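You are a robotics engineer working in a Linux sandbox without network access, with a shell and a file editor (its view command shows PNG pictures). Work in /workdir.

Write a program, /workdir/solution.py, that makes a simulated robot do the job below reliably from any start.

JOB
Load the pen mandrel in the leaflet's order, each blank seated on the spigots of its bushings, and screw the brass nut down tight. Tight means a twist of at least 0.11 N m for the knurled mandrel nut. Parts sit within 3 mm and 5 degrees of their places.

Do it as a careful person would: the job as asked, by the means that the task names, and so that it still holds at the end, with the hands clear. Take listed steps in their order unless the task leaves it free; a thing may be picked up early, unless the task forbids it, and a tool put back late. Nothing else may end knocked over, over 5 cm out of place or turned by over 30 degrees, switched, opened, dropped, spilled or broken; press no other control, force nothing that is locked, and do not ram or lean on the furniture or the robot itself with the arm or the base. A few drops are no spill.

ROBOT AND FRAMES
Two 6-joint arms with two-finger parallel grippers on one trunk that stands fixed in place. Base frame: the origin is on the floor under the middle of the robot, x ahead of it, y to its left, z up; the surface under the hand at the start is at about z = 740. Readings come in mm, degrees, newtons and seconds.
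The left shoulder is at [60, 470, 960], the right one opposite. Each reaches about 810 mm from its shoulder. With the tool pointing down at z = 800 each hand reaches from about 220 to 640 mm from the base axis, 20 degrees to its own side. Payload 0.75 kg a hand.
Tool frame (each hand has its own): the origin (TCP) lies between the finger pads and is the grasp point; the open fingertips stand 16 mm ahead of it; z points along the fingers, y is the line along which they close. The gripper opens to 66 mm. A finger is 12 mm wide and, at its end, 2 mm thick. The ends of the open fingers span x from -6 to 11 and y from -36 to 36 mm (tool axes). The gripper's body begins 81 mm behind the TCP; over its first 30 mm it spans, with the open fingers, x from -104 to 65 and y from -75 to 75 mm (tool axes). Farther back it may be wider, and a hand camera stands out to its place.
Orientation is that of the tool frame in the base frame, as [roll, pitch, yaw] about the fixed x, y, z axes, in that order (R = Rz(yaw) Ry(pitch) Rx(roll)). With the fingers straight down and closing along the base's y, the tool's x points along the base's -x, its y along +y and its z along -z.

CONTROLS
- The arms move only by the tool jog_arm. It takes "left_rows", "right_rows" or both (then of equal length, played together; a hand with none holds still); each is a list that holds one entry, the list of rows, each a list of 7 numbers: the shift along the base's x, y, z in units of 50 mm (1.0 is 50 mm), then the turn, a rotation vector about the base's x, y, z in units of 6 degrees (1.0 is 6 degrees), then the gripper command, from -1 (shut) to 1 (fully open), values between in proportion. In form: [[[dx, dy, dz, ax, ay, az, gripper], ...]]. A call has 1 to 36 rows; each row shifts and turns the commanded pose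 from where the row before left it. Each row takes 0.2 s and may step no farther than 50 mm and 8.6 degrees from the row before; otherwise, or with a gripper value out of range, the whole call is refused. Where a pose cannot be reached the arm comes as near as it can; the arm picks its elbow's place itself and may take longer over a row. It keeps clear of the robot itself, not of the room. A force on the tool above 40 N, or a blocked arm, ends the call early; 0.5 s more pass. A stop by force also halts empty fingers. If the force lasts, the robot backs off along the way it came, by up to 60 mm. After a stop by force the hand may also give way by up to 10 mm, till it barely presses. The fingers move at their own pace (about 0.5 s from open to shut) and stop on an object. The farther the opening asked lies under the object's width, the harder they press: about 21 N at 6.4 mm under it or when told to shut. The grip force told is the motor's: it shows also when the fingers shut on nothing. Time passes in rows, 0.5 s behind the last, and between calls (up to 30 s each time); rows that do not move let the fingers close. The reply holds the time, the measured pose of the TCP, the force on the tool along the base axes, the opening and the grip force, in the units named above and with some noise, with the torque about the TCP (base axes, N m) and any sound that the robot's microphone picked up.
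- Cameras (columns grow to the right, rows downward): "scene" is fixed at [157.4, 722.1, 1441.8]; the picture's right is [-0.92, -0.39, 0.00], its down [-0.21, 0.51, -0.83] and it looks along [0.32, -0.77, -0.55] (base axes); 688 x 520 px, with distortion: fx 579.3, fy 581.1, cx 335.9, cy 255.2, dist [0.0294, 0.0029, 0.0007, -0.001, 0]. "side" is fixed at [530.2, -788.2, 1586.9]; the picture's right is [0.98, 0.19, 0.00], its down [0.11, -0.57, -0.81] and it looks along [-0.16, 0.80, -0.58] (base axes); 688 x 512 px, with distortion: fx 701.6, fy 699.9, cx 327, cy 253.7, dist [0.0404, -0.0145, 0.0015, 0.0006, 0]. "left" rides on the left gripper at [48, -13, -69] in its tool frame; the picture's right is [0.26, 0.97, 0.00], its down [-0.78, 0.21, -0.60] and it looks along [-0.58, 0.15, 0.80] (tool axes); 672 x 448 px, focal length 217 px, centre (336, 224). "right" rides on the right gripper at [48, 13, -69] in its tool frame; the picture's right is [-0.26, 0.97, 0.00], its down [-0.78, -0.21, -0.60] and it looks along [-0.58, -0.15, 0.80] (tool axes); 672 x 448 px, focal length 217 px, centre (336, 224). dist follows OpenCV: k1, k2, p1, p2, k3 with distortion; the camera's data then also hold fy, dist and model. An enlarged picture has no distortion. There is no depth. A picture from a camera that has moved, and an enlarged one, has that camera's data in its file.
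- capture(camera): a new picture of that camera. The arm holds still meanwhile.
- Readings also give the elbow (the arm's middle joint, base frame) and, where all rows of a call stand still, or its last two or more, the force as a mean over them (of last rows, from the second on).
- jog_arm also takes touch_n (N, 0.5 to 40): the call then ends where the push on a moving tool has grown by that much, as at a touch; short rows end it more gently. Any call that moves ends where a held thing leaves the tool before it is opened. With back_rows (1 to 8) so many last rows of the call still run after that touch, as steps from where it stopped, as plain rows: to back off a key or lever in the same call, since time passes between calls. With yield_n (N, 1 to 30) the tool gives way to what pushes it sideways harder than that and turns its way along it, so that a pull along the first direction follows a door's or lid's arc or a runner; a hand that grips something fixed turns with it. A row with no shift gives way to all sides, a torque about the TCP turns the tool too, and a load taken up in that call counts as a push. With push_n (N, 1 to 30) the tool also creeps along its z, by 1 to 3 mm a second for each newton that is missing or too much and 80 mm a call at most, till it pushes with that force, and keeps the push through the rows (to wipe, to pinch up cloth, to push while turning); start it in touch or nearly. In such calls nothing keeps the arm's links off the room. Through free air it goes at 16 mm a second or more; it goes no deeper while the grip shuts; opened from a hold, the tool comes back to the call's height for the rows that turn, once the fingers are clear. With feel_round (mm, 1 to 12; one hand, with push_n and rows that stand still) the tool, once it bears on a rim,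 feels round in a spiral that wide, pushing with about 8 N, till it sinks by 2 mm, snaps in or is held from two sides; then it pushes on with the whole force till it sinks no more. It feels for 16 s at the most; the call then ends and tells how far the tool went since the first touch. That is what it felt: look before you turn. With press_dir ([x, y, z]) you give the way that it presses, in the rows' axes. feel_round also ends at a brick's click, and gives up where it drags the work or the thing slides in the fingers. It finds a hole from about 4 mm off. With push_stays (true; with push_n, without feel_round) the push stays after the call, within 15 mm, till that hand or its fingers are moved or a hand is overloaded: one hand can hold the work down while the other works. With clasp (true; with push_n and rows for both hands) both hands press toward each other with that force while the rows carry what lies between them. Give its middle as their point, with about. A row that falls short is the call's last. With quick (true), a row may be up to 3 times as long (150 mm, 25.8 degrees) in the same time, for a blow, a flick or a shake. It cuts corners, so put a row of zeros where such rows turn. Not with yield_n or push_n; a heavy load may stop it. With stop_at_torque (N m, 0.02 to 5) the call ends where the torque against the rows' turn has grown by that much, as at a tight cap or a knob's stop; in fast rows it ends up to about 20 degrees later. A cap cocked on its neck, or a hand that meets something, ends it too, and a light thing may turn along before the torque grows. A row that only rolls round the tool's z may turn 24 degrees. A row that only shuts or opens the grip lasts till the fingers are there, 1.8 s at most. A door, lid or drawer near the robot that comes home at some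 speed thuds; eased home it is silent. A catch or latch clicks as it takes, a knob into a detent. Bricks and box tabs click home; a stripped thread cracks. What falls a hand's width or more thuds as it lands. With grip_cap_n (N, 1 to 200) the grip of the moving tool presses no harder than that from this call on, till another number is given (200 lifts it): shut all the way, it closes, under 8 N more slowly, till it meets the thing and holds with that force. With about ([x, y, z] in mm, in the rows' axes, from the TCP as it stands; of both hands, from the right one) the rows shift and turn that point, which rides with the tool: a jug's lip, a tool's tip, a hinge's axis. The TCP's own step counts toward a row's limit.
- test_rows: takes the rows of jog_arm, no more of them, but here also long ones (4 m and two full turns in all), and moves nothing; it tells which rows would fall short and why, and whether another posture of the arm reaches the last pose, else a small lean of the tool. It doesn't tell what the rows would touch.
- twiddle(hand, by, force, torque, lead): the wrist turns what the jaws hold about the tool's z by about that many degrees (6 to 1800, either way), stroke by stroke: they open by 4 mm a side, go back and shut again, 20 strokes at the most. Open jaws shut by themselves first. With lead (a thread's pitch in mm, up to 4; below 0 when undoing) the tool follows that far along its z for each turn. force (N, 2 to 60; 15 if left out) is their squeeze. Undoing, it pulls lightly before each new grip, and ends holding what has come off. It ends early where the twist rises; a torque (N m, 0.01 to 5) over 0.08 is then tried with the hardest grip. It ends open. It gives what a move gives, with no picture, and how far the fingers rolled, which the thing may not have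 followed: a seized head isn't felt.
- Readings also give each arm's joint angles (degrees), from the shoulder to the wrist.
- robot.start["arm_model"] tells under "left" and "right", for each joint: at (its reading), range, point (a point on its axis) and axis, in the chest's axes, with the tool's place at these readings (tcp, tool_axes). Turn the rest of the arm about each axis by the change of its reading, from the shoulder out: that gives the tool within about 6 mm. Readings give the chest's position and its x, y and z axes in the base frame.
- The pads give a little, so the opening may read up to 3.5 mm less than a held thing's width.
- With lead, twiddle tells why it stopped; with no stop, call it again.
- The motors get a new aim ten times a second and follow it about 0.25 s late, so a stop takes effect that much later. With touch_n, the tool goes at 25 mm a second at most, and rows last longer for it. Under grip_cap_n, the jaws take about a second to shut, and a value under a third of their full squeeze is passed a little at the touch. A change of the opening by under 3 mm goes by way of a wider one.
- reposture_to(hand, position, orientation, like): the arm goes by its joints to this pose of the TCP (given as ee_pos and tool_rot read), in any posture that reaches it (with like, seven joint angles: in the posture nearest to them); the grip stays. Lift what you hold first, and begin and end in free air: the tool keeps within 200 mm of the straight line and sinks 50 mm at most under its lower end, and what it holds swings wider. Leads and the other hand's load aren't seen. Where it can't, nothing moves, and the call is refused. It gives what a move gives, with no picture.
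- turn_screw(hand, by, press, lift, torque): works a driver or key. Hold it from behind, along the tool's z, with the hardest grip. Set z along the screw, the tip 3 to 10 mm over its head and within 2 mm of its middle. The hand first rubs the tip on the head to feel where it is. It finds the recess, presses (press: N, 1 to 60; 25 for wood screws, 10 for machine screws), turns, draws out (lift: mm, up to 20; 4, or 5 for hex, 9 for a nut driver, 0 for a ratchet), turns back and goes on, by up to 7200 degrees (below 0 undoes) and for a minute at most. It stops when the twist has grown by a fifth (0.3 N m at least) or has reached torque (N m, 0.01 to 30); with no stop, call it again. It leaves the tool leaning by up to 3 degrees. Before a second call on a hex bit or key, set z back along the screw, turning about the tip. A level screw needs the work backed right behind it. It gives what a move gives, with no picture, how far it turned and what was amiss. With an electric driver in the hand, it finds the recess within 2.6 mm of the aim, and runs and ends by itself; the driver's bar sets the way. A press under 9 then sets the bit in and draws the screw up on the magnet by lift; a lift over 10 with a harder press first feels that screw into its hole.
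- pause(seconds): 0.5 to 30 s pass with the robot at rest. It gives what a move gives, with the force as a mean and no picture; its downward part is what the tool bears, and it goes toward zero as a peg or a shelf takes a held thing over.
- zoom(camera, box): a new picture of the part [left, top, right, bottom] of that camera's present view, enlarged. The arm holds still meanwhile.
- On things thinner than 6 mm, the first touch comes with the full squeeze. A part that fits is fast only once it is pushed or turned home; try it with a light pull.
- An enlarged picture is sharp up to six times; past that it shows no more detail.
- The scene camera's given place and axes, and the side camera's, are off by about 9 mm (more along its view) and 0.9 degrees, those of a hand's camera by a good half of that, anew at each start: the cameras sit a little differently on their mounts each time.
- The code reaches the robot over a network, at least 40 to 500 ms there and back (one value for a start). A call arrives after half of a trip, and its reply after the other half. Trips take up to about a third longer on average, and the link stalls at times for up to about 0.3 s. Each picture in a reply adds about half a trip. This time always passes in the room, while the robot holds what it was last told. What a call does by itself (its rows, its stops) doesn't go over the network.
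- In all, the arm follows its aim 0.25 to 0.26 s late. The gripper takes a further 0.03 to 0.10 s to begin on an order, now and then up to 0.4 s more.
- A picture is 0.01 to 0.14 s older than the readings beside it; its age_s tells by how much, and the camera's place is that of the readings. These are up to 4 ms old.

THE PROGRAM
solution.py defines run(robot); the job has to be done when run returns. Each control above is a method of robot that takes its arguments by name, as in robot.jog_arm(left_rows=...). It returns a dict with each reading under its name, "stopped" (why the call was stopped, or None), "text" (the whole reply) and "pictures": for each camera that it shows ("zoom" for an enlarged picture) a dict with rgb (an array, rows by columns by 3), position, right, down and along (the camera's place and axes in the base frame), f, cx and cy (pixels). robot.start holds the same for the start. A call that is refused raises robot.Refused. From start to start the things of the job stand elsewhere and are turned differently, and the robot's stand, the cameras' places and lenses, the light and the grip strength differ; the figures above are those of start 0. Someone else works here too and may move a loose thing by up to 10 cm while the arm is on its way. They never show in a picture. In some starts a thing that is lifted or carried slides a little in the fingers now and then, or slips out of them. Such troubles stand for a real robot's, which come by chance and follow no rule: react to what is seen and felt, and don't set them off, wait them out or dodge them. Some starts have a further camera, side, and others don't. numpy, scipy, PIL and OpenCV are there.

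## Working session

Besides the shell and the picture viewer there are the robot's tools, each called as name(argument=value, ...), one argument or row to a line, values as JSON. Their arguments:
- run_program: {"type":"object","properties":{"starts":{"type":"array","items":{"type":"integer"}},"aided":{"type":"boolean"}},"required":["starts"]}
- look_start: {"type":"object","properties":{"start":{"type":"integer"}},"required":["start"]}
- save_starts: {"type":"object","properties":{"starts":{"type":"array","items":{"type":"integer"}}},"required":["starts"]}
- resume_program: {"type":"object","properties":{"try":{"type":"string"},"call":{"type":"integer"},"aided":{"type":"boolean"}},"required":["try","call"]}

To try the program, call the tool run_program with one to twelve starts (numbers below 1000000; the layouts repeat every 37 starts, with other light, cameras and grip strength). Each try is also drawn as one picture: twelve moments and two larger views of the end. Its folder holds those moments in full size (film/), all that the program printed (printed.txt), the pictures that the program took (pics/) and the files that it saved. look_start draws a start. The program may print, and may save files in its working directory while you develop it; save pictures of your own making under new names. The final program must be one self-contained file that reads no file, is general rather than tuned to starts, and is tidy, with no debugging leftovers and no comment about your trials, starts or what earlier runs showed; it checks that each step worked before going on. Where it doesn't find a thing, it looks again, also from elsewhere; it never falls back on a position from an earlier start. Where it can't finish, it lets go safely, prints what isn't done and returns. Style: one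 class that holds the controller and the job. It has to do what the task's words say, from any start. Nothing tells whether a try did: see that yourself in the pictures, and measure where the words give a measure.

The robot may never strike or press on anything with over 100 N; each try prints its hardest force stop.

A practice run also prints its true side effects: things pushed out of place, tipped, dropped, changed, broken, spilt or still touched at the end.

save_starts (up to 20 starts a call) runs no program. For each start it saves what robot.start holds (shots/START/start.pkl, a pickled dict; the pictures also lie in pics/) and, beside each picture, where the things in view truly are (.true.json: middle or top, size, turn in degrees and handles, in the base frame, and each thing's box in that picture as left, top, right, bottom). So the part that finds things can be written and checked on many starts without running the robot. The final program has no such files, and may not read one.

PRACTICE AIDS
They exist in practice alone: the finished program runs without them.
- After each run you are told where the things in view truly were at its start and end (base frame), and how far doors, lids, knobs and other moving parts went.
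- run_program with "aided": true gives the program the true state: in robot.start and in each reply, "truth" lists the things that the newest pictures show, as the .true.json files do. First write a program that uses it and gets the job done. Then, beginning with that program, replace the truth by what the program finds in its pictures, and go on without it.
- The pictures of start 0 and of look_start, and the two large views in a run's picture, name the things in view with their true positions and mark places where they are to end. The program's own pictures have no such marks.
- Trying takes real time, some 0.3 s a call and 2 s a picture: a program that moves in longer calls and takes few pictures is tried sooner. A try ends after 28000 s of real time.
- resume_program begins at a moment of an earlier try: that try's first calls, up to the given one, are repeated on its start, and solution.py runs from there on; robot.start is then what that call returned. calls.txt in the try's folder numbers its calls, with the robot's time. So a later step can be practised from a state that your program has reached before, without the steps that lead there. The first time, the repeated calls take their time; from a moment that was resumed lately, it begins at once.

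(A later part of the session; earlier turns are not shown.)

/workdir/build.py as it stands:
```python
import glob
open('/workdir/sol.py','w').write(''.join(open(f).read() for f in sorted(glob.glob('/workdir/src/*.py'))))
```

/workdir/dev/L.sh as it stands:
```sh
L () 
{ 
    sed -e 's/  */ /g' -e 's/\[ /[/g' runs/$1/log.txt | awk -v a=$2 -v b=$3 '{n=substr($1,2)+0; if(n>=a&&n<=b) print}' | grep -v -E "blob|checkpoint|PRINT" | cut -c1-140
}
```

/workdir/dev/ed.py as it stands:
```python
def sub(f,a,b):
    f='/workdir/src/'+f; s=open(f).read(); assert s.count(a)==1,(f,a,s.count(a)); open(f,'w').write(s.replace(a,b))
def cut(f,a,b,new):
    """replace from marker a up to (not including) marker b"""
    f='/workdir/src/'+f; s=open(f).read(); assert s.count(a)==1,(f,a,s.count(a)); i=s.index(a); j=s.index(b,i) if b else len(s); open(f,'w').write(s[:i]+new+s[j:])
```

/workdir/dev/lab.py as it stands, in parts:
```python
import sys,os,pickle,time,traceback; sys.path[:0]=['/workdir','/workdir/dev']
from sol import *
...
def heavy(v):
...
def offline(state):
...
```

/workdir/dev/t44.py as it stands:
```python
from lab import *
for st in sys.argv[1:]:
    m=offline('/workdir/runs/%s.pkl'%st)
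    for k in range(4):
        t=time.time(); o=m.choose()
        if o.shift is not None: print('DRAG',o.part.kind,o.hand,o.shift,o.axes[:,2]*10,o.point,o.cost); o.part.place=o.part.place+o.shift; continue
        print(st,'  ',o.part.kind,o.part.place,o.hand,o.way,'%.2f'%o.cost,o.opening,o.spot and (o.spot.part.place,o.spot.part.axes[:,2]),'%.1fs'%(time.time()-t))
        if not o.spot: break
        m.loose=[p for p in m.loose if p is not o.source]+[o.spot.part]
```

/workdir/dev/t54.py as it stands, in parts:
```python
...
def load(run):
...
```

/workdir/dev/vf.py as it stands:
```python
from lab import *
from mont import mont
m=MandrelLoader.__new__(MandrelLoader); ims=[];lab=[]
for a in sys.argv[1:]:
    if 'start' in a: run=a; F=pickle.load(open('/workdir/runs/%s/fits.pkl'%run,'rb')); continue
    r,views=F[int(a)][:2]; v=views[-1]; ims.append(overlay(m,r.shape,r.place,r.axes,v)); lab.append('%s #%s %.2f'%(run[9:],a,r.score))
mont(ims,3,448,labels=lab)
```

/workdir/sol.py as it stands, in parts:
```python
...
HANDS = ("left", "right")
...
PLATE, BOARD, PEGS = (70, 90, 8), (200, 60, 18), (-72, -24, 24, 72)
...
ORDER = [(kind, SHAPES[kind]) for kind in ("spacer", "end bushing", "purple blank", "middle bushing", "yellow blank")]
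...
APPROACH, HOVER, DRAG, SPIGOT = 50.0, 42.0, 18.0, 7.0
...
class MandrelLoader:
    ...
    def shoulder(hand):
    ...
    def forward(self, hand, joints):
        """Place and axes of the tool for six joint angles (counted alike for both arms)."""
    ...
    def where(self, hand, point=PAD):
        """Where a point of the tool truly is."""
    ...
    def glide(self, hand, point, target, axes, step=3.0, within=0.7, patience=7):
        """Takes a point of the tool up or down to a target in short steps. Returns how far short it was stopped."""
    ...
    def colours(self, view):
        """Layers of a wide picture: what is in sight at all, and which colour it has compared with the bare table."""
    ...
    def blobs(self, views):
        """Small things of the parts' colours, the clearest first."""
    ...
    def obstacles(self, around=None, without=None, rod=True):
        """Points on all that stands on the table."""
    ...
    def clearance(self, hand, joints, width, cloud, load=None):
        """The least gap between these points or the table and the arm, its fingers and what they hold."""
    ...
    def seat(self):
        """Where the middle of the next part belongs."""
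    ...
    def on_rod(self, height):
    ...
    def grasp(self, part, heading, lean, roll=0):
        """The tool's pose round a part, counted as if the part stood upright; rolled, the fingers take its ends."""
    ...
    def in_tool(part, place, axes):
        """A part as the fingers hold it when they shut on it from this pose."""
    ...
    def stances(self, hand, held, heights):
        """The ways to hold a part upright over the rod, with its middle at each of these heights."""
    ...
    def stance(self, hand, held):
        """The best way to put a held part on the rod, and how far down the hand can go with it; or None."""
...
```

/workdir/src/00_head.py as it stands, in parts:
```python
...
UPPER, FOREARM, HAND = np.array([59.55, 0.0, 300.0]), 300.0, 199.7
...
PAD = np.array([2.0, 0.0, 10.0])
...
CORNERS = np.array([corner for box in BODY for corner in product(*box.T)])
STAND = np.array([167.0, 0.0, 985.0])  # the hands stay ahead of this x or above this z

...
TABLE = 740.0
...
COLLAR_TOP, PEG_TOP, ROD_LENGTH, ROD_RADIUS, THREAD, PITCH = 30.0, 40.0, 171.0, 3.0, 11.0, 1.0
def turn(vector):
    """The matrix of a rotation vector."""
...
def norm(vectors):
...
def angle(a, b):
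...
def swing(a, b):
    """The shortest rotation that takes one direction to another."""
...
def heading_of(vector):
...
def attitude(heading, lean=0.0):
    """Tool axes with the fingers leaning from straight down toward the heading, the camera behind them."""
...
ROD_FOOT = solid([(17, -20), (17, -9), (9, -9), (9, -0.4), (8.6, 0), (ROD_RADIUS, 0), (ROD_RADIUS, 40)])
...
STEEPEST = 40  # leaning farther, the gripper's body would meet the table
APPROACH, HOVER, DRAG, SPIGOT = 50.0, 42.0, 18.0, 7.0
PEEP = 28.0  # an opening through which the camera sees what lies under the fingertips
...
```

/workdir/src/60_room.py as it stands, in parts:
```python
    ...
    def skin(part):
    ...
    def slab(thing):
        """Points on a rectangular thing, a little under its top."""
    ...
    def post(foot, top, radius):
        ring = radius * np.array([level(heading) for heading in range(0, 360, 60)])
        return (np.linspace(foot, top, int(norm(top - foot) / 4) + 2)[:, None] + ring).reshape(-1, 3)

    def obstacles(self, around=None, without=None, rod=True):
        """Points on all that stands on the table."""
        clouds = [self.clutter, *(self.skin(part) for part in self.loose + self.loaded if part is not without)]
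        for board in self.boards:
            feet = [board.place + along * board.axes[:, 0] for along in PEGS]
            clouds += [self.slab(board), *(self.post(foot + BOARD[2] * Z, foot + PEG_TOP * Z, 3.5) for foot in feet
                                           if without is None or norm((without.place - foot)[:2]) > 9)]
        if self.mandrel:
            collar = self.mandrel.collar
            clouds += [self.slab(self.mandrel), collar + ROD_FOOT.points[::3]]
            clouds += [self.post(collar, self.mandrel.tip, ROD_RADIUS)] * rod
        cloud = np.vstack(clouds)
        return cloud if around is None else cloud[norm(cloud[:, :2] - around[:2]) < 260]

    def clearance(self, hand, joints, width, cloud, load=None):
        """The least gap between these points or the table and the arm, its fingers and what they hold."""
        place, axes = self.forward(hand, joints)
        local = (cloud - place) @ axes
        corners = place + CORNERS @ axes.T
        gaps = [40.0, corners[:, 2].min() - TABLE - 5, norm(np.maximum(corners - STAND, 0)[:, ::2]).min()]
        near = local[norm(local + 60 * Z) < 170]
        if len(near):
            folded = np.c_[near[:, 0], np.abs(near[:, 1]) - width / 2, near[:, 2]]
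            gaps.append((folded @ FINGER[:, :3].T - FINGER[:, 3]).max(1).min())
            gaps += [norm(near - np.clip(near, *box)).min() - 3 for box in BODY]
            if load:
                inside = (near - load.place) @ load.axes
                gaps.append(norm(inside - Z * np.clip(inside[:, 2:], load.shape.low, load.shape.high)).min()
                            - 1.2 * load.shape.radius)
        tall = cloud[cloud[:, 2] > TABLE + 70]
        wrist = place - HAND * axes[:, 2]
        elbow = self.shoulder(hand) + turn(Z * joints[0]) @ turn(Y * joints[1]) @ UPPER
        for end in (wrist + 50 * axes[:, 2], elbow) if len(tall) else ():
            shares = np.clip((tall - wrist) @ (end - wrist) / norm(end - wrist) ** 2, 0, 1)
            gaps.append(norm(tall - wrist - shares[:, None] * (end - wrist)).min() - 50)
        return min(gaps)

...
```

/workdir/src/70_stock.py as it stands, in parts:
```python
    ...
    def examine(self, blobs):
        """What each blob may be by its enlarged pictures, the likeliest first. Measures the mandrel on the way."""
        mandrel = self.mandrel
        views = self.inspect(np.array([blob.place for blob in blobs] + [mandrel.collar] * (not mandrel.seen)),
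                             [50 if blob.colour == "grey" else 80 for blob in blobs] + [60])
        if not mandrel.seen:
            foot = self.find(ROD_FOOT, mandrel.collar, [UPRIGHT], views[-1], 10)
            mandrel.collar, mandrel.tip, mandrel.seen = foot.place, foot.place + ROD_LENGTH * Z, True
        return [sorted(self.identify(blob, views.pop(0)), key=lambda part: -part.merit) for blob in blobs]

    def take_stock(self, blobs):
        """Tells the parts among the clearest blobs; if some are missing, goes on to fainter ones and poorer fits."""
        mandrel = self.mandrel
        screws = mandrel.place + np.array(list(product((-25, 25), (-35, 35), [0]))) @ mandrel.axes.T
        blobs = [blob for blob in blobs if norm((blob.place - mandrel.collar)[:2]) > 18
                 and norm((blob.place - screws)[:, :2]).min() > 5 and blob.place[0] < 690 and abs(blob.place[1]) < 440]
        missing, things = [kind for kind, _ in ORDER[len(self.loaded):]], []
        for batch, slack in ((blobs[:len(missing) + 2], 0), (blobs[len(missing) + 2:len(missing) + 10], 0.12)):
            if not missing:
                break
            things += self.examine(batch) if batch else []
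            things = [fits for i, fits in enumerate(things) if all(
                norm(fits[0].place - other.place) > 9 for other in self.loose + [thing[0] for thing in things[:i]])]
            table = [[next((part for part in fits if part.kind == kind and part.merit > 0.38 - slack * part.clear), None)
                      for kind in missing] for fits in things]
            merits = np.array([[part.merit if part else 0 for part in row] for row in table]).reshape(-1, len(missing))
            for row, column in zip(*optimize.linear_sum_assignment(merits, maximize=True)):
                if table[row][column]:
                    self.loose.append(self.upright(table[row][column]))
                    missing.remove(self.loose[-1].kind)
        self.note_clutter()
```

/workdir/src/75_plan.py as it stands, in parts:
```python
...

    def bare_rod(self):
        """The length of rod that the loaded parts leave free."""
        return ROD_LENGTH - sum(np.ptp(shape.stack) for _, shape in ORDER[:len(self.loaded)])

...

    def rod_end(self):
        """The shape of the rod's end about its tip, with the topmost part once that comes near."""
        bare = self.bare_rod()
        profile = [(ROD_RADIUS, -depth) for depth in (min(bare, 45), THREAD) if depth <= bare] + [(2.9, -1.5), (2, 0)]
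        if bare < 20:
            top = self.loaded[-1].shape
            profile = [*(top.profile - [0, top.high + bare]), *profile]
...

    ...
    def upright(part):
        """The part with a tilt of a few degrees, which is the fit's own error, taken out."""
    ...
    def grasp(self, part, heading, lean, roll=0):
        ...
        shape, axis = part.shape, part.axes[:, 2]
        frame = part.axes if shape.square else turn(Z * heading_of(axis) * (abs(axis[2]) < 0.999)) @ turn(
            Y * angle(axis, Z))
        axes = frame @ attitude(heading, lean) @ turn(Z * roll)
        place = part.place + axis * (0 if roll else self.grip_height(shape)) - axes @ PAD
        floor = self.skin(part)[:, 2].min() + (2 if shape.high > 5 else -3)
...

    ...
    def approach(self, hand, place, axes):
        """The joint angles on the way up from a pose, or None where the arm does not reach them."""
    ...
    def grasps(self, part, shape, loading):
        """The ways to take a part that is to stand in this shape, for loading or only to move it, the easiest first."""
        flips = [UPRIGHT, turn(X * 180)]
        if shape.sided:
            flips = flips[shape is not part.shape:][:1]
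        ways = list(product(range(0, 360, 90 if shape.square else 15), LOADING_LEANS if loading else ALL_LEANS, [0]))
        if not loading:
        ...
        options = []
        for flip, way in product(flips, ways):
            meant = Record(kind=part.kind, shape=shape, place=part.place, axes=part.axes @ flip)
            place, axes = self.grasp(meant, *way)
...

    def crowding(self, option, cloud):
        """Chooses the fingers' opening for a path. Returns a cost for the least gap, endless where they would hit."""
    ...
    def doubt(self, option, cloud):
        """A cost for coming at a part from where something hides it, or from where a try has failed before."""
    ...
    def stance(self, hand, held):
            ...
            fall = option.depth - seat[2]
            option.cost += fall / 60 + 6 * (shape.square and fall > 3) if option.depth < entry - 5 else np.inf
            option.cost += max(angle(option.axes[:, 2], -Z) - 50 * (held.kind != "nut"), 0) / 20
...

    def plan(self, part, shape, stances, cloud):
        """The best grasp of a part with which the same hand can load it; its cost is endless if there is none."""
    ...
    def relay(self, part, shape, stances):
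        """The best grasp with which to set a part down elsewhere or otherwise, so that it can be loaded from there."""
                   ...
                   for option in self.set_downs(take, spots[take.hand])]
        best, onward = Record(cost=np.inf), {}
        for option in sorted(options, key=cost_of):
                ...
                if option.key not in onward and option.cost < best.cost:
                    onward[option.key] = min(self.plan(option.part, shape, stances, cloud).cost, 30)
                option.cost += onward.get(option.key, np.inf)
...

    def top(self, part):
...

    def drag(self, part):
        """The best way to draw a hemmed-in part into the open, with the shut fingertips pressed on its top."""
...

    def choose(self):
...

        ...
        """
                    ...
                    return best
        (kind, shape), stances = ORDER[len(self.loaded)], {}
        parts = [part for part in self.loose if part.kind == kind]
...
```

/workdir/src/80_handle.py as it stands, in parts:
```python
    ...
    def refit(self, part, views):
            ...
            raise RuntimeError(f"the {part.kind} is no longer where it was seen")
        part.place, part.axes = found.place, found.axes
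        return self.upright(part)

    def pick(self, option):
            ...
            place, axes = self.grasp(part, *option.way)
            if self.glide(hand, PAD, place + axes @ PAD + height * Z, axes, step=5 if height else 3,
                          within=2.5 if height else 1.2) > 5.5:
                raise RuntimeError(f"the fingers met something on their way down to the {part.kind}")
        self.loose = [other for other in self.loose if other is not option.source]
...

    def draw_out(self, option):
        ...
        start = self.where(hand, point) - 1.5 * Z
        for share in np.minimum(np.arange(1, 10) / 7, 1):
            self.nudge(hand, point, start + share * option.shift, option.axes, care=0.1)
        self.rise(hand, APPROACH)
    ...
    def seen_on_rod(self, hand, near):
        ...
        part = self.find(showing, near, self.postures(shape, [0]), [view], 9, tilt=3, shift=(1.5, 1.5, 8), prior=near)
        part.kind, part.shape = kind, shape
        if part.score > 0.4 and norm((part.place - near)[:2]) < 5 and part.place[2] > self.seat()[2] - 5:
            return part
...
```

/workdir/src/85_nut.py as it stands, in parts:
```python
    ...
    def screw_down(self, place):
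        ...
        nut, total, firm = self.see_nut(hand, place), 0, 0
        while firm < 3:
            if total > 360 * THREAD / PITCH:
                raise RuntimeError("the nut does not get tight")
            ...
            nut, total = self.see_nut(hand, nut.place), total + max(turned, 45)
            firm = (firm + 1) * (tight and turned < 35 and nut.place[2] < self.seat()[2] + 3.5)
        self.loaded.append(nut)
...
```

```bash
cd /workdir && grep -A8 "^\[871 " runs/040_start27/log.txt | grep -v blob | sed 's/  */ /g' | cut -c1-150 | head -12; cat > dev/t61.py <<'EOF'
from lab import *
m=offline('/workdir/runs/040_start27/state_t871.pkl'); print(m.mandrel.tip,[p.place for p in m.loaded])
kind, shape = ORDER[len(m.loaded)]
part=Record(kind=kind, shape=shape, place=m.seat(), axes=UPRIGHT)
for hand, lean in product(HANDS, (15, 30, 40)):
    held=m.in_tool(part, *m.grasp(part, 0, lean)); s=m.stance(hand,held); entry=m.mandrel.tip[2]+8
    o=sorted(m.stances(hand,held,[entry+HOVER,entry,m.seat()[2]]),key=cost_of)[:1]
    print(hand,lean,s and s.cost,len(o),o and m.clearance(hand,o[0].path[2],held.width,m.obstacles()))
EOF
cd dev; python3 t61.py | sed 's/  */ /g' | cut -c1-300; python3 why.py 040_start32/state_t474.pkl | cut -c1-150;  grep -E "STOCK|PLAN| rod " ../runs/040_start32/log.txt | sed -e 's/  */ /g' | cut -c1-190 | head -9
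```

```text
[871 1038] fit#66 seen_on_rod 1 sc 0.71 sz0.4 d [5.9 0. 6. ] tilt0.5 tool [ 7.3 -4.4 32.2]
[871 1038] TROUBLE in advance Runtime the nut is not seen on the rod
[871 1038] checkpoint t871
[871 1038] PRINT Trouble: the nut is not seen on the rod.
[391.7 -34.7 936.4] [array([393.9, -33.1, 777.7]), array([395.8, -33.3, 794.3]), array([395.4, -33. , 821.5]), array([392.2, -34.1, 848.2]), array([396.4, -33.1, 880.5]), array([392.1, -34.5, 899.5]), array([391.9, -33.8, 915.7]), array([395. , -34.3, 930.3])]
left 15 None 0 []
left 30 None 1 -0.9352466618483646
left 40 None 1 -1.1668246205678758
right 15 None 1 -0.43118207822198196
right 30 None 1 -0.4303187509285953
right 40 None 1 0.9441039038269403
end bushing [509.   78.9 748.8] [-0. -0. 10.] 16
  gap -2.0 left (285, 140, 0) c0.8 yel8 -2.0 pur6 -1.1
  gap -3.0 left (90, -140, 0) c0.1 mid7 -3.0 pur6 -3.0
  gap -3.0 left (345, -140, 0) c0.1 mid7 -3.0 pur6 -3.0
  gap -3.0 left (105, -140, 0) c0.2 mid7 -3.0 pur6 -3.0
  gap -3.0 left (75, -140, 0) c0.2 mid7 -3.0 plate -3.0
  gap -3.0 left (270, 140, 0) c0.6 mid7 -3.0 pur6 -3.0
  gap -3.0 left (165, 140, 0) c0.6 mid7 -3.0 pur6 -3.0
  gap -3.0 left (255, 140, 0) c0.8 mid7 -3.0 plate -3.0
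  gap -3.0 left (330, -140, 0) c0.8 mid7 -3.0 pur6 -3.0
  gap -3.0 left (150, 140, 0) c1.3 mid7 -3.0 pur6 -3.0
  gap -7.1 left (180, 140, 0) c0.6 pur6 -7.1 yel8 -5.6
  gap -7.5 left (0, -140, 0) c0.1 yel8 -7.5 pur6 -7.0
[78 156] STOCK en[509 79 749] sp[354 97 747] sp[499 213 743] ye[ 373 -155 760] pu[427 167 773] wa[306 -66 770] mi[551 343 746] en[396 -34 766] nu[260 186 745]
[78 156] rod [441.4 123. 938. ] 515.58
[78 156] PLAN spacer left (15, 35, 0) 0.79 up1.0
[151 250] PLAN end bushing left (0, -140, 0) 4.80 RELAY up-1.0
[200 320] PLAN end bushing left (0, 50, 0) 0.80 up0.0
[272 401] PLAN purple blank left (270, 40, 0) 0.15 up1.0
[342 474] PLAN middle bushing left (210, 15, 0) 0.63 up1.0
[408 543] PLAN yellow blank left (270, 40, 0) 1.87 up1.0
[578 813] STOCK en[511 79 746] wa[306 -66 771] nu[260 186 745] sp[499 213 743]
```

```bash
cd /workdir && cat > /tmp/e4.py <<'EOF'
import sys; sys.path[:0]=['/workdir/dev']
from ed import *
# forearm against the stand
cut('60_room.py','        place, axes = self.forward(hand, joints)\n        local =','        near = local[','''        place, axes = self.forward(hand, joints)
        local, corners, wrist = (cloud - place) @ axes, place + CORNERS @ axes.T, place - HAND * axes[:, 2]
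        elbow = self.shoulder(hand) + turn(Z * joints[0]) @ turn(Y * joints[1]) @ UPPER
        arm = (np.vstack([corners, np.linspace(wrist, elbow, 13)]) - STAND)[:, ::2]
        gaps = [40.0, corners[:, 2].min() - TABLE - 5, (norm(np.maximum(arm, 0)) + np.minimum(arm.max(1), 0)).min()]
''')
sub('60_room.py','''        wrist = place - HAND * axes[:, 2]
        elbow = self.shoulder(hand) + turn(Z * joints[0]) @ turn(Y * joints[1]) @ UPPER
        for end in''','''        for end in''')
sub('00_head.py','# the hands stay ahead of this x or above this z','# hands and forearms stay ahead of this x or above this z')
sub('60_room.py','for heading in range(0, 360, 60)])','for heading in range(0, 360, 60 if radius < 5 else 20)])')
sub('60_room.py','''        clouds = [self.clutter, *(self.skin(part) for part in self.loose + self.loaded if part is not without)]
''','''        clouds = [self.clutter, *(self.skin(part) for part in self.loose if part is not without)]
        clouds += [self.skin(part) - part.place + self.seat(number) for number, part in enumerate(self.loaded)]
''')
sub('60_room.py','def obstacles(self, around=None, without=None, rod=True):','def obstacles(self, around=None, without=None):')
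sub('60_room.py','''            clouds += [self.slab(self.mandrel), collar + ROD_FOOT.points[::3]]
            clouds += [self.post(collar, self.mandrel.tip, ROD_RADIUS)] * rod
''','''            clouds += [self.slab(self.mandrel), collar + ROD_FOOT.points[::3],
                       self.post(collar, self.mandrel.tip, ROD_RADIUS)]
''')
cut('75_plan.py','    def bare_rod(self):','    def rod_end','''    def bare_rod(self, count=None):
        """The length of rod that the loaded parts, or so many of them, leave free."""
        return ROD_LENGTH - sum(np.ptp(shape.stack) for _, shape in ORDER[:len(self.loaded[:count])])

    def seat(self, number=None):
        """Where the middle of the next part belongs, or of a loaded one."""
        return self.mandrel.tip - Z * (self.bare_rod(number) + ORDER[len(self.loaded[:number])][1].stack[0])

    def full_stack(self):
        """Points round the rod where the parts will stand in the end."""
        return self.post(self.mandrel.collar, self.mandrel.tip, 13)

''')
# grasp frame fixed at planning time
cut('75_plan.py','        frame = part.axes if shape.square else turn(Z','        place = part.place + axis *','''        axes = part.axes @ attitude(heading, lean) @ turn(Z * roll)
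''')
sub('75_plan.py','''        flips = [UPRIGHT, turn(X * 180)]
        if shape.sided:
            flips = flips[shape is not part.shape:][:1]
''','''        frames = [part.axes, part.axes @ turn(X * 180)]
        if shape.sided:
            frames = frames[shape is not part.shape:][:1]
        if not shape.square:
            frames = [turn(Z * heading_of(frame[:, 2]) * (abs(frame[2, 2]) < 0.999)) @ turn(Y * angle(frame[:, 2], Z))
                      for frame in frames]
''')
sub('75_plan.py','''        for flip, way in product(flips, ways):
            meant = Record(kind=part.kind, shape=shape, place=part.place, axes=part.axes @ flip)''','''        for frame, way in product(frames, ways):
            meant = Record(kind=part.kind, shape=shape, place=part.place, axes=frame)''')
sub('80_handle.py','''        part.place, part.axes = found.place, found.axes
        return self.upright(part)''','''        part.axes = found.axes if part.shape.square else swing(part.axes[:, 2], found.axes[:, 2]) @ part.axes
        part.place = found.place
        self.upright(part)''')
cut('80_handle.py','            if self.glide(hand, PAD, place + axes @ PAD + height * Z','                raise RuntimeError(f"the fingers met','''            target = place + axes @ PAD + height * Z
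            self.glide(hand, PAD, target, axes, step=5 if height else 3, within=2.5 if height else 1.2)
            if norm(self.where(hand) - target) > min(3.5 + part.shape.high, 7.5):
''')
sub('75_plan.py','onward[option.key] = min(self.plan(option.part, shape, stances, cloud).cost, 30)','onward[option.key] = min(self.plan(option.part, shape, stances, later).cost, 30)')
sub('75_plan.py','best, onward = Record(cost=np.inf), {}','best, onward, later = Record(cost=np.inf), {}, np.vstack([cloud, self.full_stack()])')
cut('75_plan.py','    def drag(self, part):','        (kind, shape), stances = ORDER','''    def prospect(self, part, place, cloud):
        """The cost of the easiest way to take a part at a place among these points, once the rod is loaded."""
        moved, best = Record(kind=part.kind, shape=part.shape, place=place, axes=part.axes), 20
        cloud = np.vstack([cloud, self.full_stack()])
        for option in self.grasps(moved, part.shape, loading=False):
            if option.cost < best:
                best = min(best, option.cost + self.crowding(option, cloud))
        return best

    def ways_out(self, part, cloud):
        """The free shifts over its support that bring a part toward where it can be taken, the best first."""
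        support, shifts = self.support(part.place), []
        beside = spatial.KDTree(cloud[cloud[:, 2] > support + 3, :2])
        room = min(beside.query(part.place[:2])[0] - 1, part.shape.radius + 6)
        for way, length in product(map(level, range(0, 360, 30)), (DRAG / 2, DRAG, 2 * DRAG)):
            track = part.place + np.outer(np.linspace(3, length + 3, 8), way)
            if beside.query(track[:, :2])[0].min() > room:
                cost = self.prospect(part, part.place + length * way, cloud) + length / DRAG
                shifts.append(Record(shift=min(length, DRAG) * way, cost=cost + 6 * (self.support(track[-1]) != support)))
        return [option.shift for option in sorted(shifts, key=cost_of)]

    def drag(self, part):
        """The best way to draw a hemmed-in part toward the open, with the shut fingertips pressed on its top."""
        cloud, best = self.obstacles(part.place, without=part), Record(cost=np.inf)
        for shift in self.ways_out(part, cloud)[:6]:
            for hand, heading, lean, roll in product(HANDS, range(0, 360, 15), (-40, -25, 25, 40), (0, -50, 50)):
                axes, point = attitude(heading, lean) @ turn(Z * roll), PAD + [5 * np.sign(lean), 0, 6]
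                paths = [self.approach(hand, self.top(part) + way - axes @ point, axes) for way in (0, shift)]
                if not all(paths):
                    continue
                gap = min(self.clearance(hand, joints, width, cloud)
                          for path in paths for joints, width in zip(path, (0, PEEP, PEEP)))
                option = Record(hand=hand, part=part, path=paths[0], axes=axes, point=point, shift=shift, opening=PEEP)
                option.cost = (12 + max(map(self.strain, option.path)) + 4 * max(1 - gap / 10, 0) ** 2
                               + 0.5 * (lean < 0) + 0.5 * bool(roll) + self.doubt(option, cloud))
                best = min(best, option, key=cost_of) if gap > 1 else best
            if best.cost < np.inf:
                break
        return best

    def move_away(self, part):
        """The best way to get a part to where it can be taken well."""
        best = self.relay(part, part.shape, {})
        return best if best.cost < 12 else min(best, self.drag(part), key=cost_of)

    def choose(self):
        """The best next move toward loading the next part.

        What the growing stack would hem in is moved away first, and so is a neighbour in the way.
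        """
        for part in self.loose:
            if norm(part.place - self.mandrel.collar) < 170 and self.prospect(part, part.place, self.clutter) > 6:
                best = self.move_away(part)
                if best.cost < np.inf:
                    return best
''')
sub('00_head.py','APPROACH, HOVER, DRAG, SPIGOT = 50.0, 42.0, 18.0, 7.0','APPROACH, HOVER, DRAG, SPIGOT = 50.0, 42.0, 32.0, 7.0')
sub('80_handle.py','''        for share in np.minimum(np.arange(1, 10) / 7, 1):
''','''        for share in [*np.linspace(0, 1, int(norm(option.shift) / 2.3) + 1)[1:], 1, 1]:
''')
sub('80_handle.py','norm((part.place - near)[:2]) < 5 and','norm((part.place - near)[:2]) < 8 and')
EOF
python3 /tmp/e4.py && python3 build.py && cd dev && python3 t44.py 040_start32/state_s1 040_start32/state_t474 038_start82/state_s1 038_start21/state_s1 2>&1 | cut -c1-170 | head -30; python3 t61.py | sed 's/  */ /g' | cut -c1-100 | tail -6; for d in ../runs/04*_start* ../runs/038*; do grep -A1 SWEEP $d/log.txt | sed 's/  */ /g;s/tilt.*//;s/.*SWEEP//;s/.*rod 1//' | tr '\n' ' '; grep "PLAN nut" $d/log.txt | tail -1 | awk '{print $5}'; done | cut -c1-100
```

```text
DRAG end bushing left [ 0. 32.  0.] [-0.  -6.4 -7.7] [ 7.  0. 16.] 14.170741342326494
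040_start32/state_s1    spacer [353.5  96.7 747.5] left (15, 35, 0) 0.79 31.0 None 3.6s
DRAG end bushing right [-8.  13.9  0. ] [ 3.2  5.6 -7.7] [-3.  0. 16.] 15.823718868972767
040_start32/state_t474    end bushing [501.   92.8 748.8] left (285, 140, 0) 5.16 31.6 (array([330. , 150. , 747.8]), array([-0.5, -0.9,  0. ])) 5.4s
040_start32/state_t474    end bushing [330.  150.  747.8] left (0, 50, 0) 0.82 31.6 None 1.0s
DRAG spacer left [ 0. 32.  0.] [-3.2 -5.6 -7.7] [ 7.  0. 16.] 13.762489507522673
038_start82/state_s1    spacer [419.9   7.9 753.6] left (240, 35, 0) 1.83 31.0 None 8.8s
DRAG yellow blank left [-27.7 -16.    0. ] [ 1.7 -6.2 -7.7] [ 7.  0. 16.] 12.073953447768035
038_start21/state_s1    spacer [553.2 318.4 746.8] left (270, 35, 0) 0.79 31.0 None 2.1s
left 15 None 0 []
left 30 2.0461045266261086 1 2.1919862157162946
left 40 2.064384085422434 1 2.069920013913869
right 15 0.7508885921699933 1 3.004643249411257
right 30 1.5398519825882997 1 2.2726014007573063
right 40 2.0739628959284464 1 2.446114613165026
 right 8.00  sc 0.66 sz-0.0 d [-1.4 -0.2 1.3]  right
 left 0.00  sc 0.72 sz0.3 d [-0.7 -1.4 -0.7]  left
 right 0.00  sc 0.72 sz-0.4 d [-2.1 -0.9 1.3]  right
 right 8.00  sc 0.71 sz0.4 d [5.9 0. 6. ]  left
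 left 32.00  sc 0.69 sz-0.0 d [ 0.3 -1.3 -0.7]  right
 left 0.00  sc 0.69 sz-0.2 d [-2.6 0.3 0.8]  left
 left 0.00  sc 0.62 sz-0.2 d [-0.4 0.7 0.5]  left
 left 16.00  sc 0.74 sz-0.5 d [ 2.3 -0.5 2.6]  left
 left 32.00  sc 0.66 sz-0.3 d [0.1 2.3 0. ]  left
 right 16.00  sc 0.70 sz-0.0 d [0.2 0.2 0.5]  right
 left 0.00  sc 0.66 sz0.1 d [2.6 0.6 0.5]  left
 left 0.00  sc 0.69 sz-0.2 d [-0.4 0.7 -0.6]  right
 left 0.00  sc 0.64 sz0.5 d [ 1.3 -2.7 -0.8]  left
 left 0.00  sc 0.66 sz0.2 d [-2.1 -2.2 -0.4]  left
 left 0.00  sc 0.70 sz-0.4 d [0.1 1.9 0.4]  left
 left 0.00  sc 0.68 sz0.4 d [-1.1 -2.2 -0.1]  left
 left 0.00  sc 0.67 sz-0.7 d [0.3 3.1 1. ]  left
 left 0.00  sc 0.68 sz0.4 d [-1.9 -2.3 0. ]  left
 left 40.00  sc 0.65 sz0.3 d [-1. -0.4 -0.6]  left
 right 0.00  sc 0.69 sz-0.2 d [-0.9 0.6 0.4]  right
 left 0.00  sc 0.68 sz-0.1 d [-2.1 -0.3 0.3]  left
```

```bash
cd /workdir && . dev/L.sh; L 040_start119 78 140 | head -24; cd dev; python3 vf.py 040_start119 0 1 2 040_start68 0 1 2
```

```text
[79 217] fit#0 refit 1 sc 0.59 sz-0.2 d [-0.8 -0.2 -2.1] tilt1.7 tool [-41.7 1.6 67.2]
[95 239] glide 15 err [-0.2 0.4 -3.2] tilt0.9
[96 239] fit#1 refit 2 sc 0.77 sz-0.5 d [0.7 0.1 2.7] tilt1.1 tool [-18.1 -1.1 33.4]
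[100 246] glide 3 err [-0. 0.9 -0.2] tilt0.7
[108 255] glide 8 err [-0.1 -1.3 4.3] tilt2.1
[120 268] fit#2 refit 1 sc 0.76 sz-0.0 d [-0.2 4.7 -0.2] tilt0.6 tool [-21.8 -0.3 44.9]
[120 268] PLAN spacer left (255, 40, 0) 2.09 up1.0
[122 285] fit#3 refit 1 sc 0.77 sz-0.0 d [0.7 -0.9 0.6] tilt0.4 tool [35.2 -0.6 54.2]
[129 294] glide 7 err [-0.7 -0.3 1.7] tilt0.6
[130 294] fit#4 refit 2 sc 0.75 sz-0.1 d [-0. -0.1 -0.2] tilt0.3 tool [17.2 0.8 27.3]
[137 304] glide 7 err [0.8 0.1 0.9] tilt0.7
```

View /workdir/m.png

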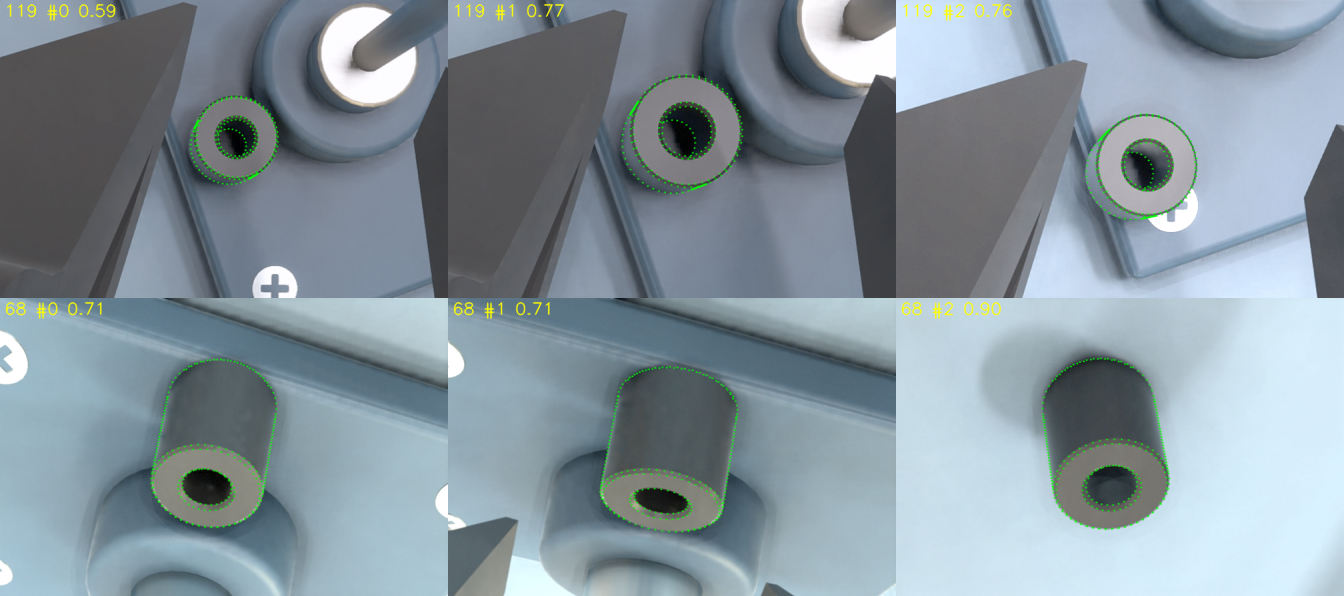

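```bash
cd /workdir && cat > /tmp/e5.py <<'EOF'
import sys; sys.path[:0]=['/workdir/dev']
from ed import *
sub('70_stock.py','''        screws = mandrel.place + np.array(list(product((-25, 25), (-35, 35), [0]))) @ mandrel.axes.T
''','''        screws = mandrel.place + np.array(list(product((-25, 25), (-35, 35), [PLATE[2]]))) @ mandrel.axes.T
''')
sub('70_stock.py','norm((blob.place - screws)[:, :2]).min() > 5 and','norm(blob.place - screws).min() > 5.5 and')
sub('75_plan.py','np.linspace(3, length + 3, 8)','np.linspace(3, length + 6, 8)')
sub('75_plan.py','option.cost += fall / 60 +','option.cost += fall / 40 +')
sub('80_handle.py','part.place[2] > self.seat()[2] - 5:','part.place[2] > lowest:')
sub('80_handle.py','''        part.kind, part.shape = kind, shape
''','''        part.kind, part.shape, lowest = kind, shape, min(self.seat()[2] - 5, near[2] - 4)
''')
sub('85_nut.py','''        while firm < 3:
''','''        home = max(self.seat()[2] + 3.5, nut.place[2] - 3)
        while firm < 3:
''')
sub('85_nut.py','nut.place[2] < self.seat()[2] + 3.5)','nut.place[2] < home)')
EOF
python3 /tmp/e5.py; python3 build.py; grep -E "STOCK|PLAN" runs/040_start30/log.txt | sed -e 's/  */ /g' | cut -c1-190 | head -5; cat > dev/t62.py <<'EOF'
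from lab import *
import glob,re
for d in sorted(glob.glob('/workdir/runs/040_start*'))[:12]:
    m=offline(d+'/state_s1.pkl'); V,T,I=pickle.load(open(d+'/views.pkl','rb')); views=[heavy(v) for v in V[:18]]
    for v in views: v.layers=m.colours(v)
    screws=m.mandrel.place+np.array(list(product((-25,25),(-35,35),[8])))@m.mandrel.axes.T
    print(d[-4:],*['%.2f %s'%(b.strength,(b.place-screws)[norm(b.place-screws).argmin()]) for b in m.blobs(views) if norm(b.place-screws).min()<14])
EOF
cd dev; python3 t62.py | sed 's/  */ /g' | cut -c1-170
```

```text
[76 145] STOCK sp[ 382 -121 745] en[383 206 746] ye[311 -39 759] sp[533 70 745] en[472 -21 765] mi[575 327 750] pu[392 342 766] nu[549 172 747] wa[379 3 767]
[76 145] PLAN spacer left (270, 35, 0) 1.79 up1.0
[179 331] STOCK sp[ 436 -150 746] en[383 206 746] ye[311 -39 759] sp[533 70 745] nu[551 173 745] mi[576 327 750] en[473 -21 765] pu[392 342 765] wa[378 2 768]
[179 331] PLAN spacer right (315, 35, 0) 3.31 RELAY up1.0
[227 409] PLAN spacer left (0, 35, 0) 0.79 up1.0
t119 0.50 [ 1. 1. -2.] 0.44 [ 1. 1. -2.] 0.44 [ 1. 1. -2.] 0.40 [ 1. 1. -2.]
rt25 0.55 [1. 1. 2.] 0.45 [1. 1. 2.] 0.45 [-1. 1. 2.] 0.36 [1. 1. 2.]
rt26 0.48 [ 1. 1. -2.] 0.42 [ 1. -1. -2.] 0.37 [ 1. 1. -2.] 0.35 [ 1. -1. -2.]
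rt27 0.41 [ 1. 3. -2.] 0.40 [ 1. 1. -2.] 0.37 [ 1. 3. -2.] 0.36 [ 1. 1. -2.]
rt28 0.48 [1. 1. 2.] 0.40 [ 3. 3. -2.] 0.39 [ 3. 3. -2.] 0.38 [1. 1. 2.]
rt29 0.54 [ 1. 1. -2.] 0.51 [ 1. 1. -2.] 0.49 [ 1. 1. -2.] 0.46 [ 1. 1. -2.]
rt30 0.59 [ 3. 5. -2.] 0.51 [ 3. 3. -2.] 0.47 [ 1. 3. -2.] 0.42 [ 3. 3. -2.]
rt32 0.47 [ 3. 9. -2.] 0.46 [ 3. 9. -2.] 0.44 [ 3. 11. -2.] 0.43 [ 1. 11. -2.]
rt33 0.55 [ 3. 1. -2.] 0.51 [ 3. 1. -2.] 0.46 [ 3. 1. -2.] 0.43 [ 5. 1. -2.]
rt40 0.49 [ 3. 1. -2.] 0.47 [1. 1. 2.] 0.43 [ 3. 1. -2.] 0.38 [ 3. 1. -2.]
rt68 0.51 [ 1. 1. -2.] 0.48 [ 3. 1. -2.] 0.46 [ 3. 1. -2.] 0.46 [ 1. 1. -2.]
rt84 0.42 [ 3. 3. -2.] 0.41 [ 3. 1. -2.] 0.39 [1. 1. 2.] 0.37 [ 3. 1. -2.]
```

```bash
cd /workdir && cat > /tmp/e6.py <<'EOF'
import sys; sys.path[:0]=['/workdir/dev']
from ed import *
sub('70_stock.py','''[UPRIGHT], views[-1], 10)
            mandrel.collar, mandrel.tip, mandrel.seen = foot.place, foot.place + ROD_LENGTH * Z, True
''','''[UPRIGHT], views[-1], 14, keep=3, peaks=2)
            mandrel.collar, mandrel.tip, mandrel.seen = foot.place, foot.place + ROD_LENGTH * Z, True
            mandrel.place = self.on_rod(TABLE)
''')
EOF
python3 /tmp/e6.py; python3 build.py; python3 -c "import sol"
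```

```text
(no output)
```

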